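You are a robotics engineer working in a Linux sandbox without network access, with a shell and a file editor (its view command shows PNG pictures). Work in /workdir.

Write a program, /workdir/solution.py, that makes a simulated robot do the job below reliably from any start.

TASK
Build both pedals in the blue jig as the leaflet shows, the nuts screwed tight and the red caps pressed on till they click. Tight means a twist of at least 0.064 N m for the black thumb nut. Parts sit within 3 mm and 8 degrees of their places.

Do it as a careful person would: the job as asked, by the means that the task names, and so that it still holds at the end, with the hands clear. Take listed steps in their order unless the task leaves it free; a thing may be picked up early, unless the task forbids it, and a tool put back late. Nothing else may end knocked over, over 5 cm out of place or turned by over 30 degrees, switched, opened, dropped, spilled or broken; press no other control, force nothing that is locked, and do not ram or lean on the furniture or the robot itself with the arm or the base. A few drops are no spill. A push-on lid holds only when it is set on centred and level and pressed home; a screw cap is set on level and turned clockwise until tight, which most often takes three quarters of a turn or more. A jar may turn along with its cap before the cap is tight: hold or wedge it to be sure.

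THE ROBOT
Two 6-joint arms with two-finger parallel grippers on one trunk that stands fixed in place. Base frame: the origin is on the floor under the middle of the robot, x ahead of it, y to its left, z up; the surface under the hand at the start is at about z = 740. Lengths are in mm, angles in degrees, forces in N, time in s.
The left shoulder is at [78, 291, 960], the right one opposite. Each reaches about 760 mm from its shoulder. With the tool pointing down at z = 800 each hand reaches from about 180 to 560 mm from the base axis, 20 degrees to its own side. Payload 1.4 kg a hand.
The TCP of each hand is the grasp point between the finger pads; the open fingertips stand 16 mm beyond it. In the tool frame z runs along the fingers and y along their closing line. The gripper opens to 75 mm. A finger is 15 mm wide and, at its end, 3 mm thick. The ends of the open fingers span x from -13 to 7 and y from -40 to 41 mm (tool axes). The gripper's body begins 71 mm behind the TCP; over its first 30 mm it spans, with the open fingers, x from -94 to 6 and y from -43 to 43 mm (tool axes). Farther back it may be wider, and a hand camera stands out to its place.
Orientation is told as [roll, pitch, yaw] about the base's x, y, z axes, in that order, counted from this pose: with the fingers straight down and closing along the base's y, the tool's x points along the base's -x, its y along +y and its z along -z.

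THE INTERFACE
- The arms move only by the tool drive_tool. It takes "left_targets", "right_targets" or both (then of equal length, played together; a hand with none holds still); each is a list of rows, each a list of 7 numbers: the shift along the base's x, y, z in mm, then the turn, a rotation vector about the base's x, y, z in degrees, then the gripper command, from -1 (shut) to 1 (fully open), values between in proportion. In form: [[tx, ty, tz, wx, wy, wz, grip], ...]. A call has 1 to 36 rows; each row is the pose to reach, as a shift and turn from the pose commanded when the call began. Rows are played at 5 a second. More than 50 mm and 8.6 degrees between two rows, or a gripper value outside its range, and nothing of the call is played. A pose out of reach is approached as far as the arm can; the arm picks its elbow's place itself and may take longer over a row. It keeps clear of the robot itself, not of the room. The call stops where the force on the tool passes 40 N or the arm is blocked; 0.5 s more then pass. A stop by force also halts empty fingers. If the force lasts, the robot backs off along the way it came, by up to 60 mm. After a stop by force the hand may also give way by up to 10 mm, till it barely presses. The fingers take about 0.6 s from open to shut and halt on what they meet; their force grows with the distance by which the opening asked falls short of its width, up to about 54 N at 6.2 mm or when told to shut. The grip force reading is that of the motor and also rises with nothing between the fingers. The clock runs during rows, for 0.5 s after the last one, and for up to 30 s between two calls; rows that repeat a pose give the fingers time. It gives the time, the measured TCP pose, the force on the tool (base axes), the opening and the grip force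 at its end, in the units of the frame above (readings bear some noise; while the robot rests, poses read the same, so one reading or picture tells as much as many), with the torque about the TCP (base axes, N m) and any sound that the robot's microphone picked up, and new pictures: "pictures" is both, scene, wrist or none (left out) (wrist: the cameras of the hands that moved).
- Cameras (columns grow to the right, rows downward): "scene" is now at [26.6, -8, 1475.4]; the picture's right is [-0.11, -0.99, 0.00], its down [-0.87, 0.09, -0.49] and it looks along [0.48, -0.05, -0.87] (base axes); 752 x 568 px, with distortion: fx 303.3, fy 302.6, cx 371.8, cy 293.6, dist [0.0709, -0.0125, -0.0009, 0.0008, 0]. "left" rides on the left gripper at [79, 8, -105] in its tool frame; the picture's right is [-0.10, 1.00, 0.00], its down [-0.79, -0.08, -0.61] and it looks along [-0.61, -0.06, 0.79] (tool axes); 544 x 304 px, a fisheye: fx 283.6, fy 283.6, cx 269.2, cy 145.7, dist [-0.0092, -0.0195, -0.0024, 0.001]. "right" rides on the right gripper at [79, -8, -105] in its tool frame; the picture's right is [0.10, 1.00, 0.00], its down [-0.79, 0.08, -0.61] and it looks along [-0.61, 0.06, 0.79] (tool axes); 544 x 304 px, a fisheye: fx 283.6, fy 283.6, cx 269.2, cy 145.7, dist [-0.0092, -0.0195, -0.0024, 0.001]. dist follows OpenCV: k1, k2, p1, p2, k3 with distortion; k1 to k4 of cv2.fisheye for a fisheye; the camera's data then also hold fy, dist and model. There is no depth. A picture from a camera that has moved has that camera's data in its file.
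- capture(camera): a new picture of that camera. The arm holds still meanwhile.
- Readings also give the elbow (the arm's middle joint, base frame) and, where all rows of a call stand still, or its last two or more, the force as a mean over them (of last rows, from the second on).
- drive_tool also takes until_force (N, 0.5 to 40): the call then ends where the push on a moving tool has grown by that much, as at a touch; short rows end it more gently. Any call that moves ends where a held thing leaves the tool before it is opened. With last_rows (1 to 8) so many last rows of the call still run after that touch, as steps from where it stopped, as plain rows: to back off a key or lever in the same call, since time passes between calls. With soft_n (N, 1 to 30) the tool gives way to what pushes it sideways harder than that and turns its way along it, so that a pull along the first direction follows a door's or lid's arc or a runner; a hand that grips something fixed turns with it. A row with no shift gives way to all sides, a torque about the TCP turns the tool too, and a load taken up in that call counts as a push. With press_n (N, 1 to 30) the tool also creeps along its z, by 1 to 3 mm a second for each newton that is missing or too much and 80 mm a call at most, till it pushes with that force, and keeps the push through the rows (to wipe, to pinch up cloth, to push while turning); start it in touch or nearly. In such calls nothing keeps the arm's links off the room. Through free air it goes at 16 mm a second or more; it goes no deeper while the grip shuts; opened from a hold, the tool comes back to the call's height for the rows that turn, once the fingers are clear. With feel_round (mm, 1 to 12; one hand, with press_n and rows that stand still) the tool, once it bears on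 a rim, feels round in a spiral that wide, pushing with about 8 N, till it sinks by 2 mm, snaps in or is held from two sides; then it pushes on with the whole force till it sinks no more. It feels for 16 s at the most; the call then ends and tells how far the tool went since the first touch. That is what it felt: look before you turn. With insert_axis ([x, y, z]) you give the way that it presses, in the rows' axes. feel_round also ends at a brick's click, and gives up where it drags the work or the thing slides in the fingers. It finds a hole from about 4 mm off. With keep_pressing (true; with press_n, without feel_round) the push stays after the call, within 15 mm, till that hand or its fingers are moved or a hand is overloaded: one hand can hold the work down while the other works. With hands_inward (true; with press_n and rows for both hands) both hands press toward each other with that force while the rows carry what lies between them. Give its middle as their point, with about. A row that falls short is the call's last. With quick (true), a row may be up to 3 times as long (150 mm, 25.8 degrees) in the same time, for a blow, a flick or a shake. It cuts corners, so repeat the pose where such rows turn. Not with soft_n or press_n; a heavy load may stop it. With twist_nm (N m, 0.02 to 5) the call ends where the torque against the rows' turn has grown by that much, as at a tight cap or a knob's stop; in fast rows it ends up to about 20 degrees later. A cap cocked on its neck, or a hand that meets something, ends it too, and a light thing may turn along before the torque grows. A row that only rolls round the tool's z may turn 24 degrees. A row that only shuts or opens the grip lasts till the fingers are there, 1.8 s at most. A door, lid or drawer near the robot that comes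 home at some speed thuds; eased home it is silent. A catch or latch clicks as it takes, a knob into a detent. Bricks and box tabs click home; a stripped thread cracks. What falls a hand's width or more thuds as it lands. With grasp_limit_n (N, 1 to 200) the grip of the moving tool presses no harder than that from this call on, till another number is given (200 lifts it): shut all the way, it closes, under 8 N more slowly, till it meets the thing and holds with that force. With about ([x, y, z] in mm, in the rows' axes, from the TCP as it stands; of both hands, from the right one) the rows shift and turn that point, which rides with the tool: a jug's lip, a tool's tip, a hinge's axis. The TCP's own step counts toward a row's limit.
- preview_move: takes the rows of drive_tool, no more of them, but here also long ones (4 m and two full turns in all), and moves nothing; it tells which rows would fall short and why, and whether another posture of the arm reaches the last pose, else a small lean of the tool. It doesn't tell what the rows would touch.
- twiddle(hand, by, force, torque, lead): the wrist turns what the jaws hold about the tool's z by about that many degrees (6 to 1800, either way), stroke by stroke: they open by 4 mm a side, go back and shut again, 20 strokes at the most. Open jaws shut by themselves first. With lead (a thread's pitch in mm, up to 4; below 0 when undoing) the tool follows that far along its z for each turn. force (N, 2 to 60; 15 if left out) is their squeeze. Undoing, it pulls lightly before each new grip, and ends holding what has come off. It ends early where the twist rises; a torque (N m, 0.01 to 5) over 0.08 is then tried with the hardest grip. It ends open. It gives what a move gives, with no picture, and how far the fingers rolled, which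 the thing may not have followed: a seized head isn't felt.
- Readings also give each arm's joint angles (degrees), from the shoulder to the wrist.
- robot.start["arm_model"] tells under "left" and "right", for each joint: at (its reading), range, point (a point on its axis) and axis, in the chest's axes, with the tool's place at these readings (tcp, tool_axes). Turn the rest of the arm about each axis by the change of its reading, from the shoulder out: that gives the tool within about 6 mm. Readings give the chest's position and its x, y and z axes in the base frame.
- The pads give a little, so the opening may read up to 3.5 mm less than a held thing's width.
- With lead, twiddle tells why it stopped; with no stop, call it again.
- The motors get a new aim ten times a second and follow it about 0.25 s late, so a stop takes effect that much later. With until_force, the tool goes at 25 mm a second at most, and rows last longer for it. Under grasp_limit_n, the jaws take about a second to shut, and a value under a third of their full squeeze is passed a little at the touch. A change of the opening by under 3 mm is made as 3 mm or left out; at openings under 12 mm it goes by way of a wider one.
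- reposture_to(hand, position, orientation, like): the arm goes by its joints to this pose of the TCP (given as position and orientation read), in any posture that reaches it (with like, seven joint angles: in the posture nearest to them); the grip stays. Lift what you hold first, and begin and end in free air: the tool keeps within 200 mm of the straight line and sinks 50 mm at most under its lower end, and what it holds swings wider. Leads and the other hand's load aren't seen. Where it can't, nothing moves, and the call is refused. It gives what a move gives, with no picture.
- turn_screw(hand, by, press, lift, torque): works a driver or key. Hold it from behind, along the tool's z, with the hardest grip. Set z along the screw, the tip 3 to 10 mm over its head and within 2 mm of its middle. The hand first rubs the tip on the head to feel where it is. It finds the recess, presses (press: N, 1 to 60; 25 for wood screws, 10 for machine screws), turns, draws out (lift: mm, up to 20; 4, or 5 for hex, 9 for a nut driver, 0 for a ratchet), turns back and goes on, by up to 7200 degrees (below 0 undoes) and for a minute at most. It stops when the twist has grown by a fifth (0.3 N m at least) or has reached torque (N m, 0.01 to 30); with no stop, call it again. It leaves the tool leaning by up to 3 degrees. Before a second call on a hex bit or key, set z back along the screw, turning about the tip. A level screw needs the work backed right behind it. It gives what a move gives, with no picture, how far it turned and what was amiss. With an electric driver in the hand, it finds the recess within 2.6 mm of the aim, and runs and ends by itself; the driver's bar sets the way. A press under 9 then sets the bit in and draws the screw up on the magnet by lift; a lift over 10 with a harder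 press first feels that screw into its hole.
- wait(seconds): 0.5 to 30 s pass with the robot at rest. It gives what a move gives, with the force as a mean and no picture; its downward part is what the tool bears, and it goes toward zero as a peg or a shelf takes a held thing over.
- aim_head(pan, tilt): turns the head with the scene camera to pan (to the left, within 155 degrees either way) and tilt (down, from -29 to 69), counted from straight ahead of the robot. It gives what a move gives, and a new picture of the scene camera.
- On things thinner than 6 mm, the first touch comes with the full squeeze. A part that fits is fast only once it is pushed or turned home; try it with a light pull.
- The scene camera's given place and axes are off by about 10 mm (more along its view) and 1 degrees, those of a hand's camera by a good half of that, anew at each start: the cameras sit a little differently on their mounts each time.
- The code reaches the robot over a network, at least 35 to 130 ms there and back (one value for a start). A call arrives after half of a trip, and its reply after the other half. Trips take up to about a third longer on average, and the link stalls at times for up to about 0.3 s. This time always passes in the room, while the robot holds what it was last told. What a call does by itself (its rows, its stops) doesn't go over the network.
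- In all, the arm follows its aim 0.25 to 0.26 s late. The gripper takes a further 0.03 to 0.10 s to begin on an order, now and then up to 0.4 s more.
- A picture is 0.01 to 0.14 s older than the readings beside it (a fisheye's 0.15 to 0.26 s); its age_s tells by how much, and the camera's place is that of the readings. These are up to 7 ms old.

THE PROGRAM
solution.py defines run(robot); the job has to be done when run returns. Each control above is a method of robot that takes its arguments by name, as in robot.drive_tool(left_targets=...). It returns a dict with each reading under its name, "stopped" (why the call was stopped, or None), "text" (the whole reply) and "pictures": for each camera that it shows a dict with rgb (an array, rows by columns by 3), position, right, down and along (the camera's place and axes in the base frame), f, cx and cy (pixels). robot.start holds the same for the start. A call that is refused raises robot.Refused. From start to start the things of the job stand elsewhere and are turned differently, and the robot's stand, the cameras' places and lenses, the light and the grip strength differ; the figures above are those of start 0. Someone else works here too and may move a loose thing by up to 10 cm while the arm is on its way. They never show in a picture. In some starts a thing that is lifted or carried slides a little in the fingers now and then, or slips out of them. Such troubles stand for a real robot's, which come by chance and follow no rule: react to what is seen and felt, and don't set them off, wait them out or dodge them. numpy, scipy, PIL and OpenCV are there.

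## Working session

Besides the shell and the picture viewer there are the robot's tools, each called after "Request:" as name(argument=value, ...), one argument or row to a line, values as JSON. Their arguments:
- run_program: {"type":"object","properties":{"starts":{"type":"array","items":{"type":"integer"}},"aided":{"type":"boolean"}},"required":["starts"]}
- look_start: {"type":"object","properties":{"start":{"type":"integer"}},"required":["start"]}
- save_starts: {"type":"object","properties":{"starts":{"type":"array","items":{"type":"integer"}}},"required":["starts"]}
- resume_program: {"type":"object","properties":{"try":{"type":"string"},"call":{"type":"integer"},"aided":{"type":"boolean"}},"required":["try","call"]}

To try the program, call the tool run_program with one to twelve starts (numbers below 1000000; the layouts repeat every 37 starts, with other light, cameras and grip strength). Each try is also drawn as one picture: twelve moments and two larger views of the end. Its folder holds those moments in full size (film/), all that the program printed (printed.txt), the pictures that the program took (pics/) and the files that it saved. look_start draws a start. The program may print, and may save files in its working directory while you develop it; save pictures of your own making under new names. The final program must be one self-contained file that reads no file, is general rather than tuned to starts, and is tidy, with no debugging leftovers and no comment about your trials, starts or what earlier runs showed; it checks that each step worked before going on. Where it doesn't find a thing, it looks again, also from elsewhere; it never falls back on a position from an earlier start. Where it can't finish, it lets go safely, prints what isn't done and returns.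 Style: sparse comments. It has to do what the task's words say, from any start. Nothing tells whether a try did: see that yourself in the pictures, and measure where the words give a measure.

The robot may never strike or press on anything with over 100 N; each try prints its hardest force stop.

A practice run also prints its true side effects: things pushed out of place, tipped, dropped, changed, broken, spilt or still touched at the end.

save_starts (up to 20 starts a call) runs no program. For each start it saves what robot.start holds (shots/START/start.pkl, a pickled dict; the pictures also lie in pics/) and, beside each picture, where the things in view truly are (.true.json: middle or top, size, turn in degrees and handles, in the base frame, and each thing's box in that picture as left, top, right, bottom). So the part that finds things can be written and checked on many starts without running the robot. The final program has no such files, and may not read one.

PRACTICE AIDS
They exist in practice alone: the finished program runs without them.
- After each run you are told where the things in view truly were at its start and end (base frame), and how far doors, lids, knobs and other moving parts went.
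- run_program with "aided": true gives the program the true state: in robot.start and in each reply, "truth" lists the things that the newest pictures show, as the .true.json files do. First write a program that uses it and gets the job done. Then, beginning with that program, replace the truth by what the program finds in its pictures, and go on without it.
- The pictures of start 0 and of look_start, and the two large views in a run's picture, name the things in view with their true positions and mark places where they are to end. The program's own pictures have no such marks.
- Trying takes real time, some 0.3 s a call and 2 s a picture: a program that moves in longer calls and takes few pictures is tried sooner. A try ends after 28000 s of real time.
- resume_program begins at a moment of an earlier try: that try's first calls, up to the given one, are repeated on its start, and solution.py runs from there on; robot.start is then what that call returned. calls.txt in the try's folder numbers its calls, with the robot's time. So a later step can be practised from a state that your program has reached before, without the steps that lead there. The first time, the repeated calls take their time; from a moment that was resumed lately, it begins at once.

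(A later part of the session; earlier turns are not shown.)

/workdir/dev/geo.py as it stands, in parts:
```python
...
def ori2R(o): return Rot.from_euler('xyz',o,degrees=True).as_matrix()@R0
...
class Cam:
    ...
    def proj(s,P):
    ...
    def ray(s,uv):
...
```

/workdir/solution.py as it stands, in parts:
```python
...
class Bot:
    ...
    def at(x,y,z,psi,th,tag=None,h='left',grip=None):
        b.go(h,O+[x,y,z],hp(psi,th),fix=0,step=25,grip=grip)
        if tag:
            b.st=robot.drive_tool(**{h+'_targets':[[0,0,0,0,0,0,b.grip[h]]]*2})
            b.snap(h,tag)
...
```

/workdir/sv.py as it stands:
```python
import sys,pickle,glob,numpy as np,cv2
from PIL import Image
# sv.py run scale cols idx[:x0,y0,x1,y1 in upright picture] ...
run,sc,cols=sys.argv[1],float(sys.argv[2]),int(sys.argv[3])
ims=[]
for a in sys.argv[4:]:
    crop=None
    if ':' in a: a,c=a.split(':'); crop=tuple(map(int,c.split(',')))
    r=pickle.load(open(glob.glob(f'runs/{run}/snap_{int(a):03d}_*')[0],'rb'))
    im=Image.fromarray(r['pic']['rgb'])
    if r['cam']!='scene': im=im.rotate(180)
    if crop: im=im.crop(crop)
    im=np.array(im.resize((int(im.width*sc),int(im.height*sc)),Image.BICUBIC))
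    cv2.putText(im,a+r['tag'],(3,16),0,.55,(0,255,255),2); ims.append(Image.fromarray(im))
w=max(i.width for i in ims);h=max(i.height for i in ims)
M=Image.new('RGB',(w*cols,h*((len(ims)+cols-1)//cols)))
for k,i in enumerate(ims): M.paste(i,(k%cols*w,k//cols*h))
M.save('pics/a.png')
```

View /workdir/pics/a.png

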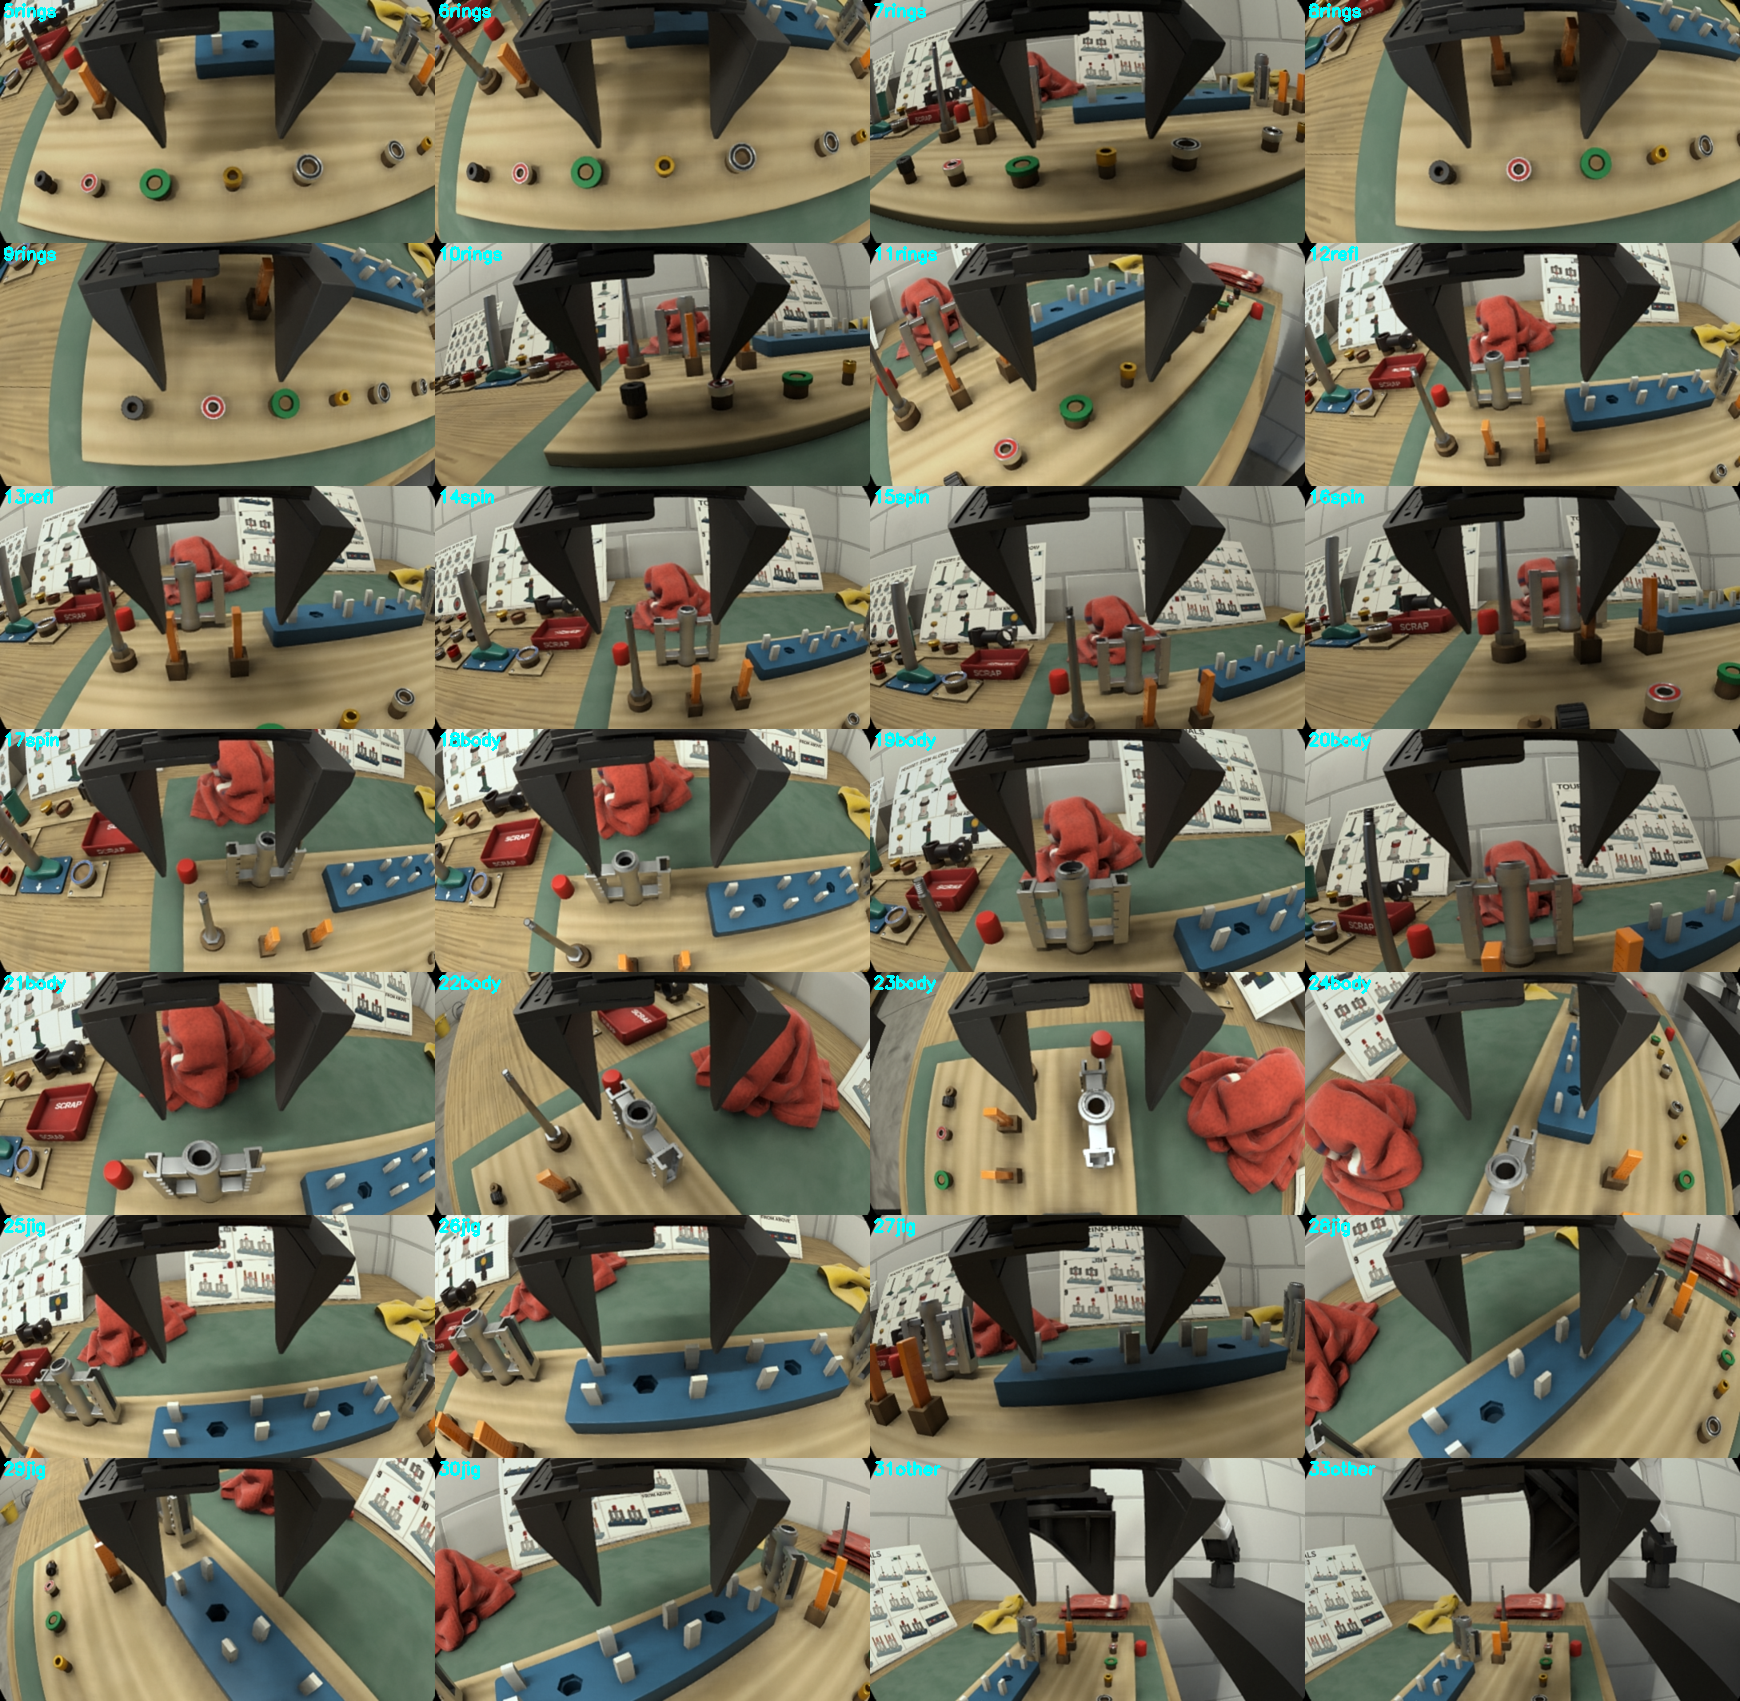

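```bash
cd /workdir && python3 - <<'E'
import pickle,glob
for run in ['0','4']:
  last=None
  for f in sorted(glob.glob(f'runs/006_start{run}/snap*')):
    r=pickle.load(open(f,'rb'))
    cur={(t['name'][:9],tuple(t['centre'][:2])) for t in r['truth'] if t['name'][:5] in('large','green','black')}
    if cur!=last: print(f[-18:],sorted(cur),[t for t in r['truth'] if 'nut' in t['name']])
    last=cur
E
python3 sv.py 006_start4 3.6 3 19:170,150,335,290 20:180,140,345,300 21:170,170,335,304 23:200,80,365,260 22:180,110,345,270 28:100,170,265,304 16:180,30,345,230 20:30,90,195,290 10:180,130,345,240
```

```text
/snap_001_fing.pkl [('green sha', (332.0, -180.0)), ('green sha', (332.0, 130.0)), ('large ped', (332.0, -70.0)), ('large ped', (332.0, 20.0))] []
/snap_001_fing.pkl [('green sha', (332.0, -130.0)), ('green sha', (332.0, 180.0)), ('large ped', (332.0, -20.0)), ('large ped', (332.0, 70.0))] []
snap_009_rings.pkl [('green sha', (331.0, -114.0)), ('green sha', (334.0, 196.0)), ('large ped', (332.0, -4.0)), ('large ped', (333.0, 86.0))] []
```

View /workdir/pics/a.png

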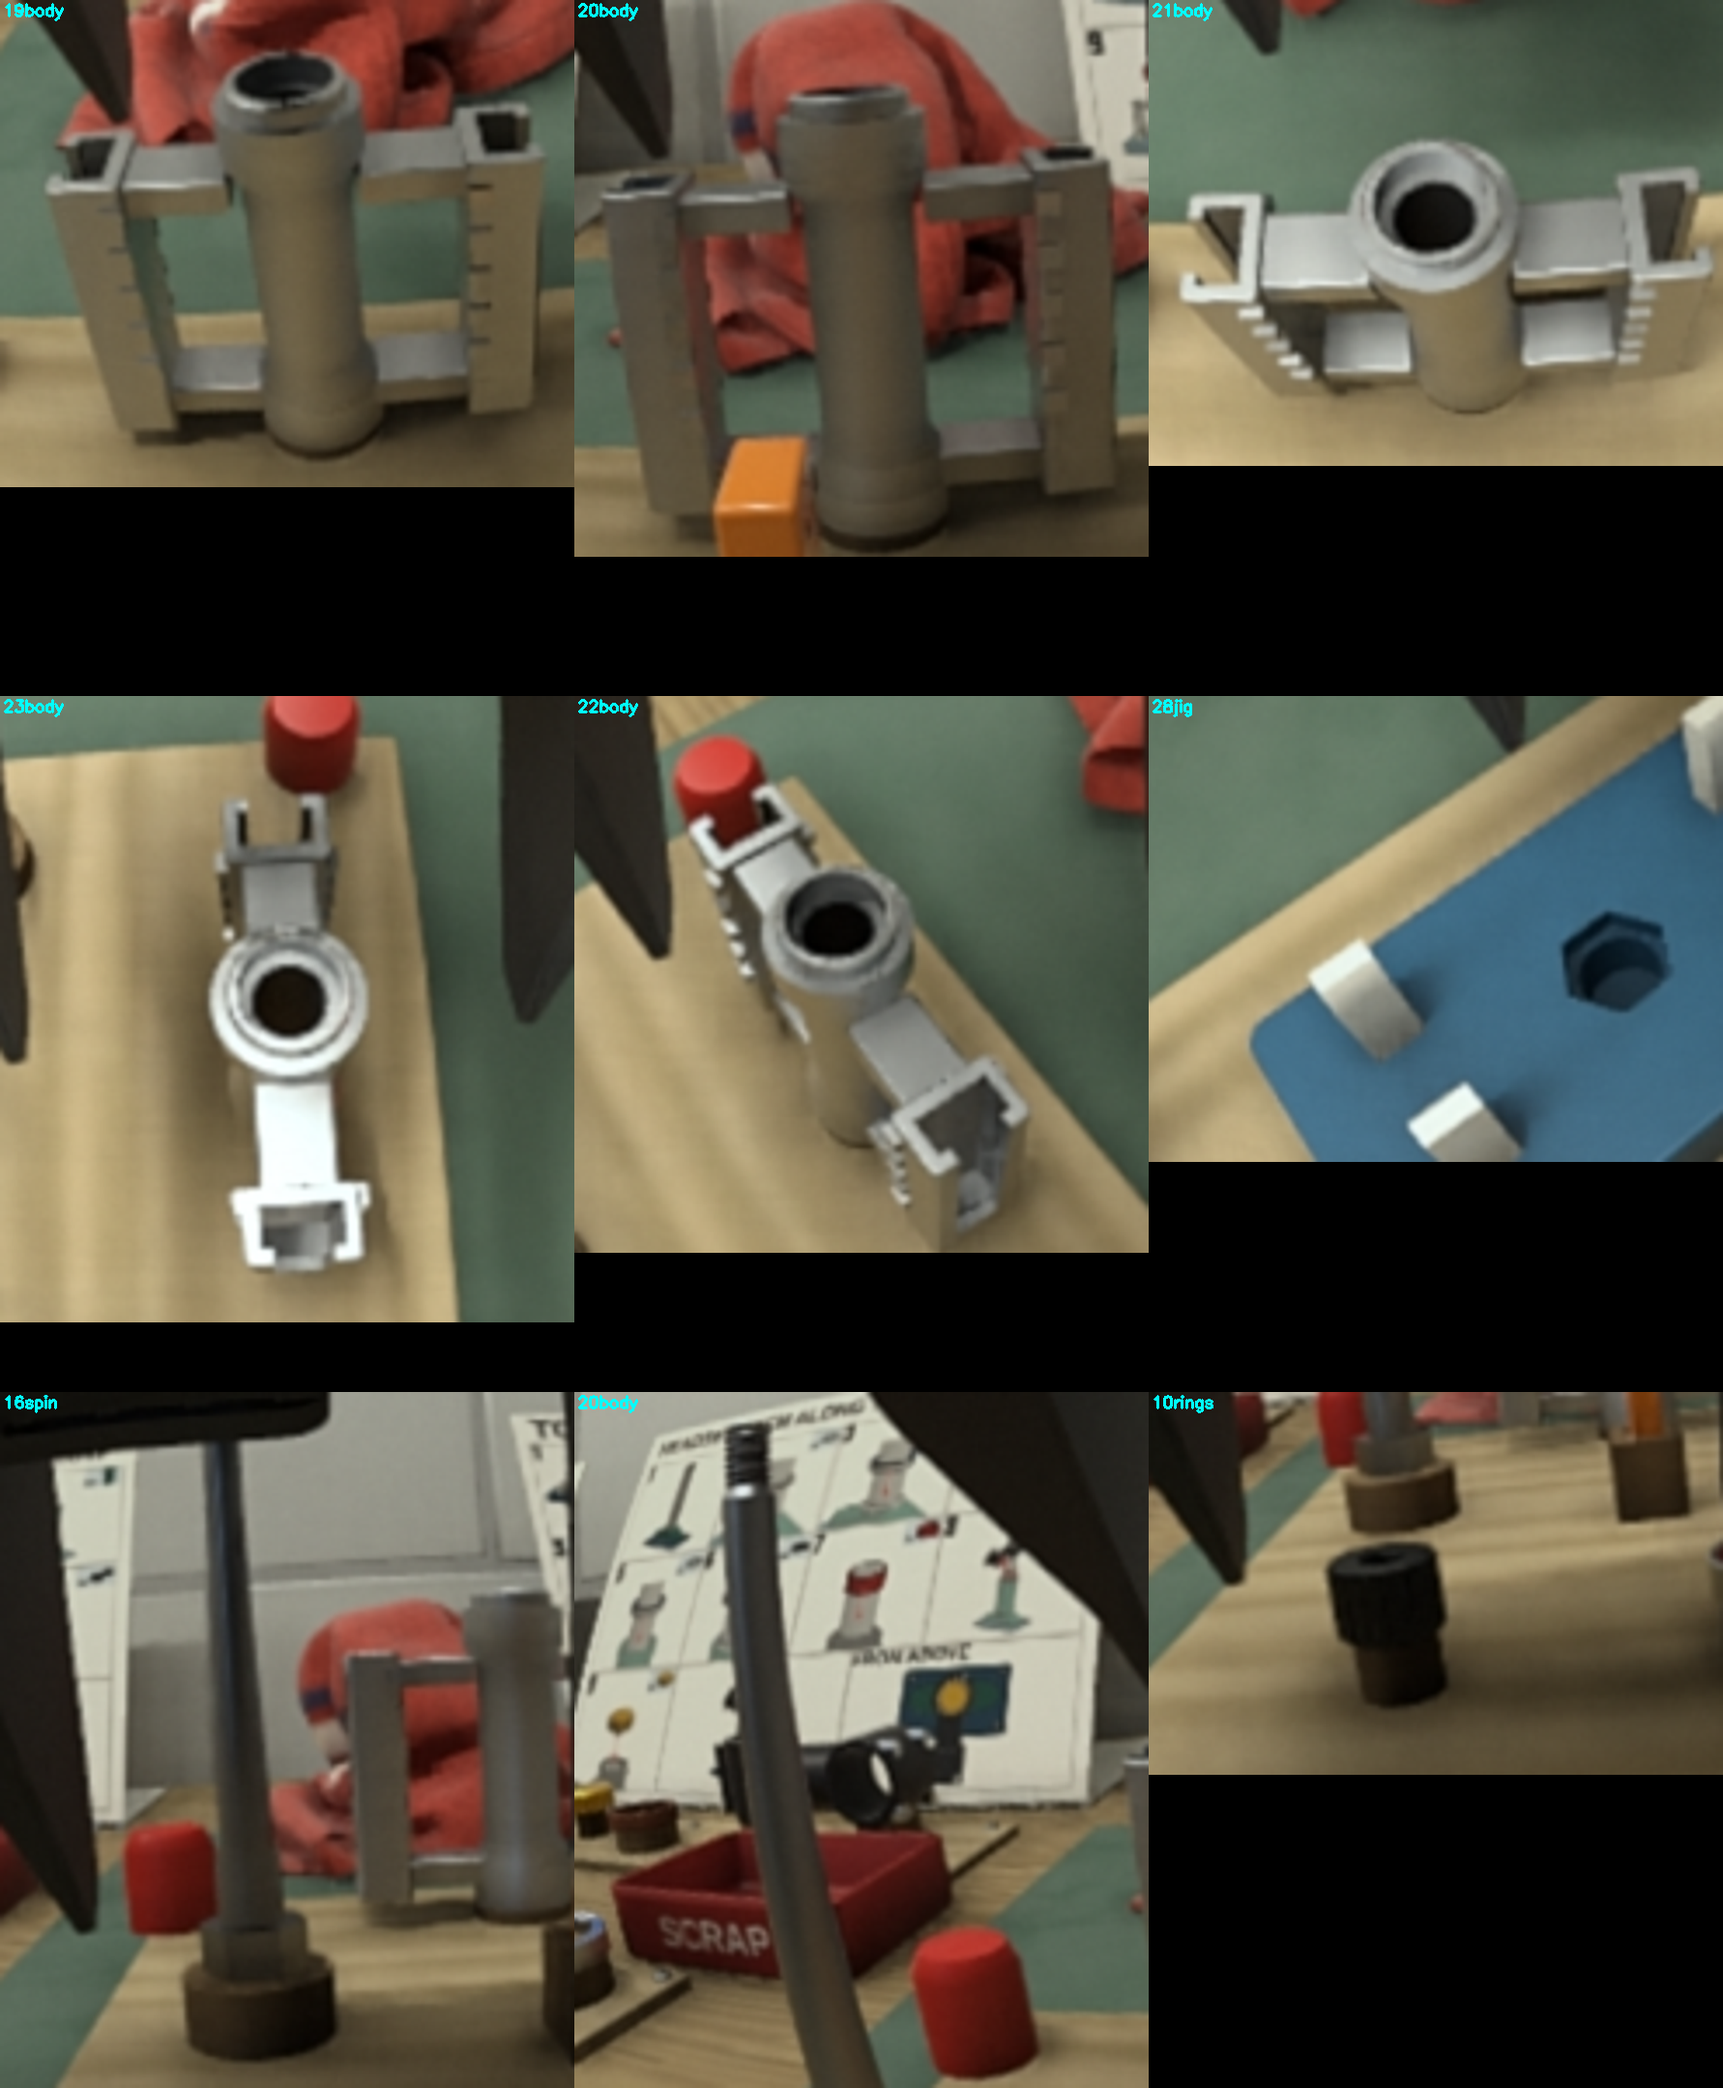

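```bash
cd /workdir
mkdir -p src && cat > src/a_geometry.py <<'E'
import copy

import cv2
import numpy as np
from scipy.spatial import ConvexHull

X, Y, Z = np.eye(3)


def unit(v):
    return v / (np.linalg.norm(v, axis=-1, keepdims=True) + 1e-12)


def rot(w):
    return cv2.Rodrigues(np.asarray(w, float))[0]


def rotvec(R):
    w = np.array([R[2, 1] - R[1, 2], R[0, 2] - R[2, 0], R[1, 0] - R[0, 1]]) / 2
    s, c = np.linalg.norm(w), (np.trace(R) - 1) / 2
    if c < -0.99:
        return cv2.Rodrigues(np.ascontiguousarray(R))[0].ravel()
    return w if s < 1e-9 else w * np.arctan2(s, c) / s


def turn(axis, degrees):
    return rot(np.asarray(axis, float) * np.radians(degrees))


def angle(a, b):
    return float(np.degrees(np.arccos(np.clip(unit(a) @ unit(b), -1, 1))))


def wrap(degrees, period=360):
    return (degrees + period / 2) % period - period / 2


def swing(a, b):
    """The shortest rotation that takes direction a to direction b."""
    return turn(unit(np.cross(a, b)), angle(a, b))


def square(R):
    u, _, v = np.linalg.svd(R)
    return u @ v


def spread(shift, degrees):
    """Covariance of a pose from standard deviations in mm and degrees."""
    return np.diag(np.r_[np.broadcast_to(shift, 3), np.radians(np.broadcast_to(degrees, 3))] ** 2)


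def lever(r):
    """Maps a small motion (shift, turn) about one point to that about a point r away."""
    A = np.eye(6)
    A[:3, 3:] = [[0, r[2], -r[1]], [-r[2], 0, r[0]], [r[1], -r[0], 0]]
    return A


def both(R):
    return np.kron(np.eye(2), R)


class Pose:
    def __init__(self, p=(0, 0, 0), R=None):
        self.p = np.array(p, float)
        self.R = np.eye(3) if R is None else R

    def __matmul__(self, other):
        if isinstance(other, Pose):
            return Pose(self.p + self.R @ other.p, self.R @ other.R)
        return np.asarray(other, float) @ self.R.T + self.p

    def inv(self):
        return Pose(-self.p @ self.R, self.R.T)

    def local(self, points):
        return (points - self.p) @ self.R

    def moved(self, x):
        return Pose(self.p + x[:3], rot(x[3:]) @ self.R)

    def shifted(self, d):
        return Pose(self.p + d, self.R)

    def turned(self, R, about):
        return Pose(about + R @ (self.p - about), R @ self.R)

    def minus(self, other):
        return np.r_[self.p - other.p, rotvec(self.R @ other.R.T)]

    @property
    def axis(self):
        return self.R[:, 2]

    @property
    def yaw(self):
        return float(np.degrees(np.arctan2(self.R[1, 0] - self.R[0, 1], self.R[0, 0] + self.R[1, 1])))


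class Block:
    """A convex solid, given by its corners."""

    def __init__(self, corners, stuff, seen=True):
        self.corners = np.array(corners, float)
        self.stuff, self.seen = stuff, seen
        hull = ConvexHull(self.corners)
        eq = hull.equations
        self.planes = eq[np.unique(np.round(eq, 4) + 0.0, axis=0, return_index=True)[1]]
        edges = {}
        for i, (face, around) in enumerate(zip(hull.simplices, hull.neighbors)):
            for k, j in enumerate(around):
                if eq[i, :3] @ eq[j, :3] < 0.9999:
                    edges[tuple(sorted(np.delete(face, k)))] = (eq[i], eq[j])
        order = sorted(edges)
        self.ends = self.corners[np.array(order)]
        self.sides = np.array([edges[e] for e in order])
        self.centre = (self.corners.min(0) + self.corners.max(0)) / 2
        self.radius = np.linalg.norm(self.corners - self.centre, axis=1).max()
        self.outlines = {}

    def outline(self, eye, step):
        if step not in self.outlines:
            span = self.ends[:, 1] - self.ends[:, 0]
            count = np.maximum(1, np.linalg.norm(span, axis=1) / step + 0.13).astype(int)
            edge = np.repeat(np.arange(len(count)), count)
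            t = np.concatenate([(np.arange(n) + 0.5) / n for n in count])
            self.outlines[step] = self.ends[edge, 0] + span[edge] * t[:, None], unit(span)[edge], edge
        points, tangents, edge = self.outlines[step]
        return points, tangents, ((self.sides @ np.r_[eye, 1]).max(1) > 0)[edge]

    def cast(self, eye, rays):
        slope = rays @ self.planes[:, :3].T
        slope[np.abs(slope) < 1e-12] = 1e-12
        t = -(self.planes @ np.r_[eye, 1]) / slope
        entry = np.where(slope < 0, t, -np.inf)
        face, near = entry.argmax(1), entry.max(1)
        near[(near > np.where(slope > 0, t, np.inf).min(1)) | (near < 0)] = np.inf
        return near, self.planes[face, :3], np.full(len(rays), self.stuff)

    def distance(self, points):
        out = points @ self.planes[:, :3].T + self.planes[:, 3]
        if len(self.planes) == 6:
            return np.where(out.max(1) > 0, np.linalg.norm(np.maximum(out, 0), axis=1), out.max(1))
        return out.max(1)

    def skin(self, step):
        return self.outline(self.centre, step)[0]


def box(x, y, z, stuff, seen=True):
    return Block([(a, b, c) for a in x for b in y for c in z], stuff, seen)


def prism(polygon, z, stuff):
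    return Block([(a, b, c) for a, b in polygon for c in z], stuff)


def hexagon(flats, x=0.0, y=0.0):
    a = np.radians(np.arange(30, 390, 60))
    return np.c_[np.cos(a), np.sin(a)] * flats / np.sqrt(3) + (x, y)


class Turned:
    """A solid of revolution about z. Its profile runs (r, z[, stuff]) from the bottom outward, up and back in."""

    def __init__(self, profile, stuff, at=(0, 0), seen=True):
        self.at = np.array([at[0], at[1], 0.0])
        self.seen = seen
        self.stuffs = np.array([p[2] if len(p) > 2 else stuff for p in profile[:-1]])
        self.profile = np.array([p[:2] for p in profile], float)
        (self.r0, self.z0), (self.r1, self.z1) = self.profile[:-1].T, self.profile[1:].T
        self.normal = unit(np.c_[self.z1 - self.z0, self.r0 - self.r1])
        self.flat = np.abs(self.z1 - self.z0) < 1e-9
        self.slope = (self.r1 - self.r0) / np.where(self.flat, 1, self.z1 - self.z0)
        self.low, self.high = self.profile[:, 1].min(), self.profile[:, 1].max()
        self.width = self.profile[:, 0].max()
        self.centre = self.at + Z * (self.low + self.high) / 2
        self.radius = np.hypot(self.width, (self.high - self.low) / 2)
        self.outlines = {}

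    def outline(self, eye, step):
        if step not in self.outlines:
            rims = self.profile[:-1] if (self.profile[0] == self.profile[-1]).all() else self.profile
            points, tangents = [], []
            for r, z in rims[rims[:, 0] > 0]:
                a = np.linspace(0, 2 * np.pi, 4 * max(2, int(1.6 * r / step + 0.37)), endpoint=False)
                points.append(np.c_[r * np.cos(a), r * np.sin(a), 0 * a + z])
                tangents.append(np.c_[-np.sin(a), np.cos(a), 0 * a])
            count = np.where(self.flat | (self.z1 < self.z0), 0, (self.z1 - self.z0) / step + 0.63).astype(int)
            k = np.repeat(np.arange(len(count)), count)
            t = np.concatenate([(np.arange(n) + 0.5) / max(n, 1) for n in count])
            self.outlines[step] = np.vstack(points), np.vstack(tangents), k, t
        points, tangents, k, t = self.outlines[step]
        e = eye - self.at
        z = self.z0[k] + t * (self.z1 - self.z0)[k]
        r = self.r0[k] + t * (self.r1 - self.r0)[k]
        c = (r + self.slope[k] * (e[2] - z)) / (np.hypot(e[0], e[1]) + 1e-9)
        half = np.arccos(np.clip(c, -1, 1))
        a = np.arctan2(e[1], e[0]) + np.r_[half, -half]
        r, z, s = np.tile(r, 2), np.tile(z, 2), np.tile(self.slope[k], 2)
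        valid = np.r_[np.ones(len(points), bool), np.tile(np.abs(c) < 1, 2)]
        points = np.vstack([points, np.c_[r * np.cos(a), r * np.sin(a), z]])
        tangents = np.vstack([tangents, unit(np.c_[s * np.cos(a), s * np.sin(a), 1 + 0 * a])])
        return points + self.at, tangents, valid

    def cast(self, eye, rays):
        e = eye - self.at
        dx, dy, dz = rays.T[:, :, None]
        r_eye = self.r0 + self.slope * (e[2] - self.z0)
        a = dx * dx + dy * dy - (self.slope * dz) ** 2 + 1e-12
        b = e[0] * dx + e[1] * dy - r_eye * self.slope * dz
        disc = b * b - a * (e[0] ** 2 + e[1] ** 2 - r_eye ** 2)
        t = (-b - np.sign(self.z1 - self.z0) * np.sqrt(np.maximum(disc, 0))) / a
        t = np.where(self.flat, (self.z0 - e[2]) / (dz + 1e-12), t)
        x, y, z = e[0] + t * dx, e[1] + t * dy, e[2] + t * dz
        r = np.hypot(x, y)
        inside = np.where(self.flat, (r - self.r0) * (r - self.r1) <= 0,
                          (disc > 0) & ((z - self.z0) * (z - self.z1) <= 0))
        t = np.where(inside & (t > 0), t, np.inf)
        k, i = t.argmin(1), np.arange(len(rays))
        radial = self.normal[k, 0] / (r[i, k] + 1e-9)
        return t[i, k], np.c_[x[i, k] * radial, y[i, k] * radial, self.normal[k, 1]], self.stuffs[k]

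    def distance(self, points):
        q = points - self.at
        r, z = np.hypot(q[:, 0], q[:, 1])[:, None], q[:, 2:]
        dr, dz = self.r1 - self.r0, self.z1 - self.z0
        t = np.clip(((r - self.r0) * dr + (z - self.z0) * dz) / (dr * dr + dz * dz), 0, 1)
        gap = np.hypot(r - self.r0 - t * dr, z - self.z0 - t * dz).min(1)
        crossed = ((self.z0 > z) != (self.z1 > z)) & (self.r0 + self.slope * (z - self.z0) > r)
        return np.where(crossed.sum(1) % 2 == 1, -gap, gap)

    def skin(self, step):
        sides = [self.outline(self.centre + 1e4 * d, step) for d in (X, Y)]
        return np.vstack([p[ok] for p, _, ok in sides])
E
cat > src/b_vision.py <<'E'


class Thing:
    """A rigid set of solids. With a hand, its pose is told in that hand's tool frame, else in the board's."""

    def __init__(self, kind, solids, pose=None, cov=None):
        self.kind, self.solids = kind, solids
        self.pose = pose or Pose()
        self.cov = cov
        self.hand = None
        self.trusted = True


class View:
    """A picture with its lens. The camera sits at `mount` on a carrier (tool or head) that stands at `pose`."""

    def __init__(self, picture, pose, mount=None, cov=None, hand=None):
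        self.rgb = picture['rgb']
        self.f = np.array([picture['f'], picture.get('fy', picture['f'])])
        self.c = np.array([picture['cx'], picture['cy']])
        self.dist = np.array(picture.get('dist', np.zeros(5)), float)
        self.fisheye = picture.get('model') == 'fisheye'
        self.pose, self.mount, self.cov, self.hand = pose, mount or Pose(), cov, hand
        self.image = self.rgb.astype(np.float32)
        self.size = np.array(self.rgb.shape[1::-1])
        self.cast = np.zeros(3)
        self.riders = []
        self.slopes = {}

    @property
    def camera(self):
        return self.pose @ self.mount

    def pixels(self, q):
        d = self.dist
        if self.fisheye:
            r = np.hypot(q[..., 0], q[..., 1]) + 1e-9
            t = np.arctan2(r, q[..., 2])
            s = np.minimum(t * t, 2.0)
            t = t * (1 + s * (d[0] + s * (d[1] + s * (d[2] + s * d[3]))))
            return q[..., :2] * (t / r)[..., None] * self.f + self.c
        m = q[..., :2] / np.maximum(q[..., 2:], 1e-3)
        return self.bend(m) * self.f + self.c

    def bend(self, m):
        k1, k2, p1, p2, k3 = self.dist
        x, y = m[..., 0], m[..., 1]
        s = np.minimum(x * x + y * y, 3.0)
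        k = 1 + s * (k1 + s * (k2 + s * k3))
        return np.stack([x * k + 2 * p1 * x * y + p2 * (s + 2 * x * x),
                         y * k + 2 * p2 * x * y + p1 * (s + 2 * y * y)], -1)

    def project(self, points):
        return self.pixels(self.camera.local(np.asarray(points, float)))

    def rays(self, uv):
        m, d = (np.asarray(uv, float) - self.c) / self.f, self.dist
        if self.fisheye:
            t = seen = np.hypot(m[..., 0], m[..., 1]) + 1e-12
            for _ in range(8):
                s = np.minimum(t * t, 2.0)
                t = seen / (1 + s * (d[0] + s * (d[1] + s * (d[2] + s * d[3]))))
            q = np.concatenate([m * (np.sin(t) / seen)[..., None], np.cos(t)[..., None]], -1)
        else:
            flat = m
            for _ in range(8):
                flat = flat + m - self.bend(flat)
            q = unit(np.concatenate([flat, np.ones_like(flat[..., :1])], -1))
        return q @ self.camera.R.T

    def at_height(self, uv, z):
        eye, rays = self.camera.p, self.rays(uv)
        return eye + rays * ((z - eye[2]) / np.minimum(rays[..., 2], -1e-3))[..., None]

    def inside(self, uv, margin=3):
        ok = ((uv > margin) & (uv < self.size - 1 - margin)).all(-1)
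        return ok & (np.linalg.norm((uv - self.c) / self.f, axis=-1) < (0.97 if self.fisheye else 1.6))

    def place(self, thing):
        return self.pose @ thing.pose if thing.hand is not None and thing.hand is self.hand else where(thing)

    def gradients(self, blur):
        if blur not in self.slopes:
            soft = cv2.GaussianBlur(tint(self.image).astype(np.float32), (0, 0), blur)
            self.slopes[blur] = np.concatenate(np.gradient(soft, axis=(1, 0)), -1) * 2.5 * np.hypot(blur, 1)
        return self.slopes[blur]


def where(thing):
    return thing.pose if thing.hand is None else thing.hand.pose @ thing.pose


OPPONENT = np.array([[0.3, 0.45, 0.25], [1.3, -1.3, 0], [0.65, 0.65, -1.3]])


def tint(rgb):
    """Brightness and two hues, on a log scale."""
    return np.log(rgb + 12.0) @ OPPONENT.T


def sample(image, uv):
    uv = np.asarray(uv, np.float32)
    flat = uv.reshape(-1, 2)
    x, y = np.clip(flat, 0, np.array(image.shape[1::-1]) - 1.001).T
    i, j = y.astype(int), x.astype(int)
    a, b = (x - j)[:, None], (y - i)[:, None]
    image = image.reshape(image.shape[0], image.shape[1], -1)
    out = (image[i, j] * (1 - a) + image[i, j + 1] * a) * (1 - b) + (image[i + 1, j] * (1 - a) + image[i + 1, j + 1] * a) * b
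    return out.reshape(uv.shape[:-1] + (-1,))


def trace(view, things, rays):
    """Depth, expected colour, stuff and owner of what each ray meets first."""
    eye = view.camera.p
    depth, up = np.full(len(rays), np.inf), np.zeros(len(rays))
    stuff, owner = np.zeros(len(rays), int), np.full(len(rays), -1)
    for n, thing in enumerate(things):
        pose = view.place(thing)
        e = pose.local(eye)
        for solid in thing.solids:
            to = pose.R @ (solid.centre - e)
            far = to @ to - solid.radius ** 2
            i = np.flatnonzero(rays @ to > np.sqrt(far)) if far > 0 else np.arange(len(rays))
            if len(i):
                t, normal, s = solid.cast(e, rays[i] @ pose.R)
                hit = t < depth[i]
                i = i[hit]
                depth[i], up[i], stuff[i], owner[i] = t[hit], normal[hit] @ pose.R[2], s[hit], n
    light = np.clip(up, 0, 1)[:, None]
    return depth, COLOURS[stuff, 0] * light + COLOURS[stuff, 1] * (1 - light), stuff, owner


class Edges:
    """The edges that a view should show: where, which way, and the colours expected on their two sides."""

    FIELDS = 'owner solid index step local points uv normal first second sure'.split()

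    def __init__(self, view, things, only=None, spacing=4.0, faint=0.2):
        camera, parts = view.camera, []
        for n, thing in enumerate(things):
            if not thing.trusted if only is None else thing not in only:
                continue
            pose = view.place(thing)
            eye = pose.local(camera.p)
            ahead = camera.axis @ pose.R
            for k, solid in enumerate(thing.solids):
                to = solid.centre - eye
                if solid.seen and to @ ahead > 0.35 * np.linalg.norm(to) - 1.4 * solid.radius:
                    reach = max(np.linalg.norm(to), 0.9 * solid.radius)
                    step = 1.5 ** np.round(np.log(spacing * reach / view.f[0]) / np.log(1.5))
                    step *= 2 if solid.radius > 100 else 1
                    local, tangents, ok = solid.outline(eye, step)
                    i = np.flatnonzero(ok)
                    parts.append((0 * i + n, 0 * i + k, i, 0 * i + step, local[i], pose @ local[i], tangents[i] @ pose.R.T))
        parts = parts or [(np.zeros(0, int),) * 4 + (np.zeros((0, 3)),) * 3]
        self.owner, self.solid, self.index, self.step, self.local, self.points, tangents = map(np.concatenate, zip(*parts))
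        self.uv = view.project(self.points)
        along = view.project(self.points + 0.1 * tangents) - self.uv
        self.normal = unit(along)[:, ::-1] * (1, -1)
        reach = np.linalg.norm(self.points - camera.p, axis=1)
        self.keep(view.inside(self.uv) & (np.linalg.norm(along, axis=1) * reach > 0.015 * view.f[0]))
        reach = np.linalg.norm(self.points - camera.p, axis=1)
        offsets = np.array([-1.6, -0.25, 0.25, 1.6])[:, None, None]
        rays = view.rays(self.uv + offsets * self.normal).reshape(-1, 3)
        depth, colour, stuff, owner = (a.reshape((4, -1) + a.shape[1:]) for a in trace(view, things, rays))
        colour = tint(colour)
        self.first, self.second = colour[0], colour[3]
        self.sure = np.stack([stuff[0] != OTHER, stuff[3] != OTHER], 1)
        slack = 1.0 + reach / view.f[0]
        visible = (depth[1:3].max(0) > reach - slack) & (depth[1:3].min(0) > reach - 4 * slack)
        visible &= (owner[1] == self.owner) | (owner[2] == self.owner)
        contrast = np.linalg.norm(colour[2] - colour[1], axis=1)
        clean = np.linalg.norm(colour[0] - colour[1], axis=1) + np.linalg.norm(colour[3] - colour[2], axis=1) < 0.6 * contrast
        self.keep(visible & clean & ((contrast > faint) | ~self.sure.all(1)) & self.sure.any(1))

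    def keep(self, mask):
        for name in self.FIELDS:
            if hasattr(self, name):
                setattr(self, name, getattr(self, name)[mask])

    def find(self, view, reach):
        """Looks across each edge; gives how far off it shows (px) and how well it matches (0 to 1)."""
        s = np.arange(-reach - 2.5, reach + 2.6, 0.5)
        line = self.uv[:, None] + s[:, None] * self.normal[:, None]
        aside = self.normal[:, None, ::-1] * (0.9, -0.9)
        rgb = (sample(view.image, line) + sample(view.image, line + aside) + sample(view.image, line - aside)) / 3
        colour = tint(rgb) - view.cast
        before, after = colour[:, :-8], colour[:, 8:]
        level = (rgb[:, :-8] + rgb[:, 8:]) / 2 + 12
        jump = after - before
        size = np.linalg.norm(jump, axis=2)
        expected = np.where(self.sure[:, 1:, None], self.second[:, None], after) - np.where(self.sure[:, :1, None], self.first[:, None], before)
        score = np.maximum(0, (unit(jump) * unit(expected)).sum(2)) ** 2 * size / (size + 0.3 * np.linalg.norm(expected, axis=2) + 0.06)
        for seen, wanted, sure in ((before, self.first, self.sure[:, :1]), (after, self.second, self.sure[:, 1:])):
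            miss = (((seen - wanted[:, None]) / (0.9, 0.4, 0.4)) ** 2).sum(2) / (1 + 0.25 * (expected ** 2).sum(2))
            score = score * np.where(sure, 1 / (1 + 0.5 * miss), 0.8)
        way = (unit(jump) @ OPPONENT) / level
        rise = rgb[:, 3:] - rgb[:, :-3]
        rise = (rise[:, 1:] + rise[:, :-1]) / 2
        left, middle, right = ((rise[:, k:k + size.shape[1]] * way).sum(2) for k in (1, 2, 3))
        peak = (middle >= left) & (middle > right) & (middle > 0.25 * size)
        s = s[4:-4]
        best = (score * peak * np.exp(-0.5 * (s / (0.9 * reach)) ** 2)).argmax(1)
        i = np.arange(len(best)), best
        fine = 0.25 * (left[i] - right[i]) / np.minimum(left[i] - 2 * middle[i] + right[i], -1e-6)
        return s[best] + np.clip(fine, -0.25, 0.25), (score * peak)[i]


def image_motion(view, edges, things, free):
    """How each edge point moves in the picture (2 x n) for small motions of the free views and things."""
    camera = view.camera
    q = camera.local(edges.points)
    slope = np.stack([view.pixels(q + 0.01 * d) - edges.uv for d in np.eye(3)], -1) * 100 @ camera.R.T
    J = np.zeros((len(q), 2, 6 * len(free)))
    riding = np.array([t.hand is not None and t.hand is view.hand for t in things])[edges.owner]
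    for k, item in enumerate(free):
        if item is view:
            i, sign, origin, axes = ~riding, -1, view.pose.p, np.eye(3)
        elif item in things:
            i, sign, origin = edges.owner == things.index(item), 1, view.place(item).p
            axes = view.place(item).R @ item.pose.R.T
        else:
            continue
        arm = (edges.points[i] - origin)[:, None]
        J[i, :, 6 * k:6 * k + 6] = sign * np.concatenate([slope[i] @ axes, np.cross(arm, slope[i]) @ axes], -1)
    return J


def search(view, things, item, only=None, blurs=(5, 3.5, 2.5, 1.5), count=700):
    """Coarse placing of a view or a thing within its uncertainty, by trying many poses on a blurred picture."""
    edges = Edges(view, things, only, spacing=6, faint=0.35)
    if len(edges.uv) < 12:
        return
    rng = np.random.default_rng(1)
    edges.keep(rng.permutation(len(edges.uv))[:350])
    J = image_motion(view, edges, things, [item])
    known = edges.sure.all(1)
    jump = edges.second - edges.first
    wanted = (edges.normal[:, :, None] * (unit(jump) / np.clip(0.6 * np.linalg.norm(jump, axis=1), 0.3, 0.8)[:, None])[:, None])
    wanted = (wanted.reshape(-1, 6) * known[:, None]).astype(np.float32)
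    information = np.linalg.inv(item.cov)
    mean, cov = np.zeros(6), item.cov
    size = np.sqrt(np.einsum('nia,ab,nib->n', J, cov, J).mean())
    for blur in [b for b in (8, 8, 5, 5, 3, 3, 2, 1.5) if b < max(size, 2.1)]:
        tries = mean + rng.standard_normal((count, 6)) @ np.linalg.cholesky(cov).T
        uv = np.clip(edges.uv + (tries @ J.reshape(-1, 6).T).reshape(count, -1, 2) + 0.5, 0, view.size - 1).astype(int)
        match = np.einsum('tnc,nc->tn', view.gradients(blur)[uv[..., 1], uv[..., 0]], wanted)
        score = np.clip(match, -0.3, 1).sum(1) / max(known.sum(), 20) - 0.002 * np.einsum('ta,ab,tb->t', tries, information, tries)
        elite = tries[np.argsort(-score)[:count // 20]]
        mean, cov = elite.mean(0), 1.3 * np.cov(elite.T) + 0.03 * cov
    item.pose = item.pose.moved(mean)


def fit(views, things, free, only=None, reaches=(6, 3, 2), start=None, noise=0.55):
    """Moves the free views and things till their edges lie on the pictures'. Gives each thing's share of edges found."""
    start = start or [item.pose for item in free]
    prior = np.zeros((6 * len(free),) * 2)
    for k, item in enumerate(free):
        prior[6 * k:6 * k + 6, 6 * k:6 * k + 6] = np.linalg.inv(item.cov)
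    for reach in reaches:
        rows, misses, weights, owners = [], [], [], []
        for view in views:
            scene = things + view.riders
            edges = Edges(view, scene, only)
            miss, weight = edges.find(view, reach)
            rows.append(np.einsum('ni,nia->na', edges.normal, image_motion(view, edges, scene, free)))
            misses.append(miss)
            weights.append(np.clip((weight - 0.08) / 0.35, 0, 1))
            owners += [scene[n] for n in edges.owner]
            view.edges, view.miss, view.weight = edges, miss, weights[-1]
        J, miss, weight = np.vstack(rows), np.concatenate(misses), np.concatenate(weights)
        offset = np.concatenate([item.pose.minus(first) for item, first in zip(free, start)] + [np.zeros(0)])
        x = np.zeros(len(offset))
        for scale in np.geomspace(reach, max(0.6, reach / 4), 6):
            w = weight / (1 + ((miss - J @ x) / scale) ** 2) ** 2 / noise ** 2
            information = prior + (J.T * w) @ J
            x = np.linalg.solve(information, J.T @ (w * miss) - prior @ offset)
        for k, item in enumerate(free):
            item.pose = item.pose.moved(x[6 * k:6 * k + 6])
    cov = np.linalg.inv(information)
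    for k, item in enumerate(free):
        item.fitted = cov[6 * k:6 * k + 6, 6 * k:6 * k + 6]
    found = np.minimum(1, 2 * weight) * (np.abs(miss - J @ x) < 1.0)
    tally = {}
    for thing, f in zip(owners, found):
        tally.setdefault(thing, []).append(f)
    for thing in things + [r for view in views for r in view.riders]:
        thing.shown = len(tally.get(thing, ()))
        thing.found = float(np.mean(tally.get(thing, 0.0)))
    return float(found.mean()) if len(found) else 0.0


def balance(view, things):
    """Finds the picture's colour cast from the wood of the board."""
    uv = np.stack(np.meshgrid(*(np.arange(8, n, 14.0) for n in view.size)), -1).reshape(-1, 2)
    _, colour, stuff, _ = trace(view, things + view.riders, view.rays(uv))
    wood = (stuff == WOOD) & view.inside(uv)
    if wood.sum() > 25:
        view.cast = np.median(tint(sample(view.image, uv[wood])) - tint(colour[wood]), 0)
    return wood.sum() > 25
E
cat > t5.py <<'E'
import sys; sys.path.insert(0,'dev')
from geo import *
import glob
np.set_printoptions(precision=1,suppress=True,linewidth=200)
# finger vertices by hand, nominal camera
r=pickle.load(open('runs/005_start8/snap_002_Lopen.pkl','rb')); c=Cam(r['pic'])
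p=np.array(r['st']['left_position']);R=ori2R(r['st']['left_orientation'])
c.p=(c.p-p)@R;c.R=R.T@c.R;print(c.p,c.R*100)
f=lambda X,Y:np.array([70+X/4-.5,80+Y/4-.5])
def tri(a,b,s):
    res=least_squares(lambda P:np.r_[c.proj(P+[0,s*37.5,0])-f(*a),c.proj(P)-f(*b)],[0,0,0]);return res.x,res.fun
for n,a,b,s in [('tipA',(522,122),(820,92),-1),('tipB',(1130,72),(830,92),1),('kneeA',(437,245),(775,212),-1),('kneeB',(1250,195),(890,222),1),('cornA',(130,612),(530,632),-1),('shA',(155,548),(540,550),-1),('innA',(312,625),(790,630),-1),('inA2',(345,555),(797,555),-1),('B3',(1490,400),(1085,420),1),('B4',(1530,455),(1120,490),1),('B5',(1575,545),(1150,600),1),('Bin',(1395,575),(890,640),1)]:
    print(n,*tri(a,b,s))
for n,a,y in [('farA1',(535,125),-37.5),('farA2',(548,190),-38),('farA3',(562,775),-39),('farB1',(1120,110),37.5),('farB2',(1172,610),39)]:
    d=c.ray(f(*a)); print(n,c.p+d*(y-c.p[1])/d[1])
for n,a,z in [('rail',(375,768),-71),('rail',(880,772),-71),('rail',(1425,800),-71),('sl',(875,660),-62),('sl',(1395,575),-62),('sl',(1603,598),-65)]:
    d=c.ray(f(*a)); print(n,c.p+d*(z-c.p[2])/d[2])
E
python3 t5.py; python3 sv.py 006_start4 1.6 2 31:200,0,544,200 33:200,0,544,200 35:100,0,444,200 37:100,0,444,200 32:250,120,550,320 36:250,120,550,320
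```

```text
[  79.2    7.7 -104.8] [[ -9.7 -78.7 -60.9]
 [ 99.5  -7.6  -6. ]
 [  0.1 -61.2  79.1]]
tipA [12.3  3.7 15.9] [-0.  -0.2  0.   0.2]
tipB [11.7  4.9 17. ] [-0. -0.  0.  0.]
kneeA [11.7 -1.4 -8.2] [-0.1 -0.6  0.   0.5]
kneeB [ 13.4  10.3 -13.4] [ 0.   0.1 -0.  -0.1]
cornA [ 11.7 -18.8 -58.8] [-0.   0.5 -0.  -0.4]
shA [ 11.7 -19.2 -51.1] [ 0.  -0.3  0.   0.2]
innA [ 12.2   0.5 -59.3] [-0.   0.9 -0.  -0.8]
inA2 [ 11.1   0.9 -51.6] [-0.   1.4 -0.1 -1.2]
B3 [ 12.9  24.3 -43.5] [-0.5 -3.6  0.3  3.3]
B4 [ 11.8  26.  -49.8] [-0.5 -2.8  0.3  2.6]
B5 [ 10.7  26.5 -59.4] [-0.5 -2.4  0.3  2.1]
Bin [ 13.    7.5 -61.4] [ 0.1  0.3 -0.  -0.3]
farA1 [  2.7 -37.5  31.8]
farA2 [ -8.4 -38.   31.6]
farA3 [-60.9 -39.  -34.4]
farB1 [14.6 37.5  3. ]
farB2 [-26.2  39.  -35.6]
rail [ 11.6 -28.8 -71. ]
rail [ 11.5   6.4 -71. ]
rail [ -9.4  52.8 -71. ]
sl [ 11.3   6.4 -62. ]
sl [ 14.1  44.4 -62. ]
sl [  8.8  65.5 -65. ]
```

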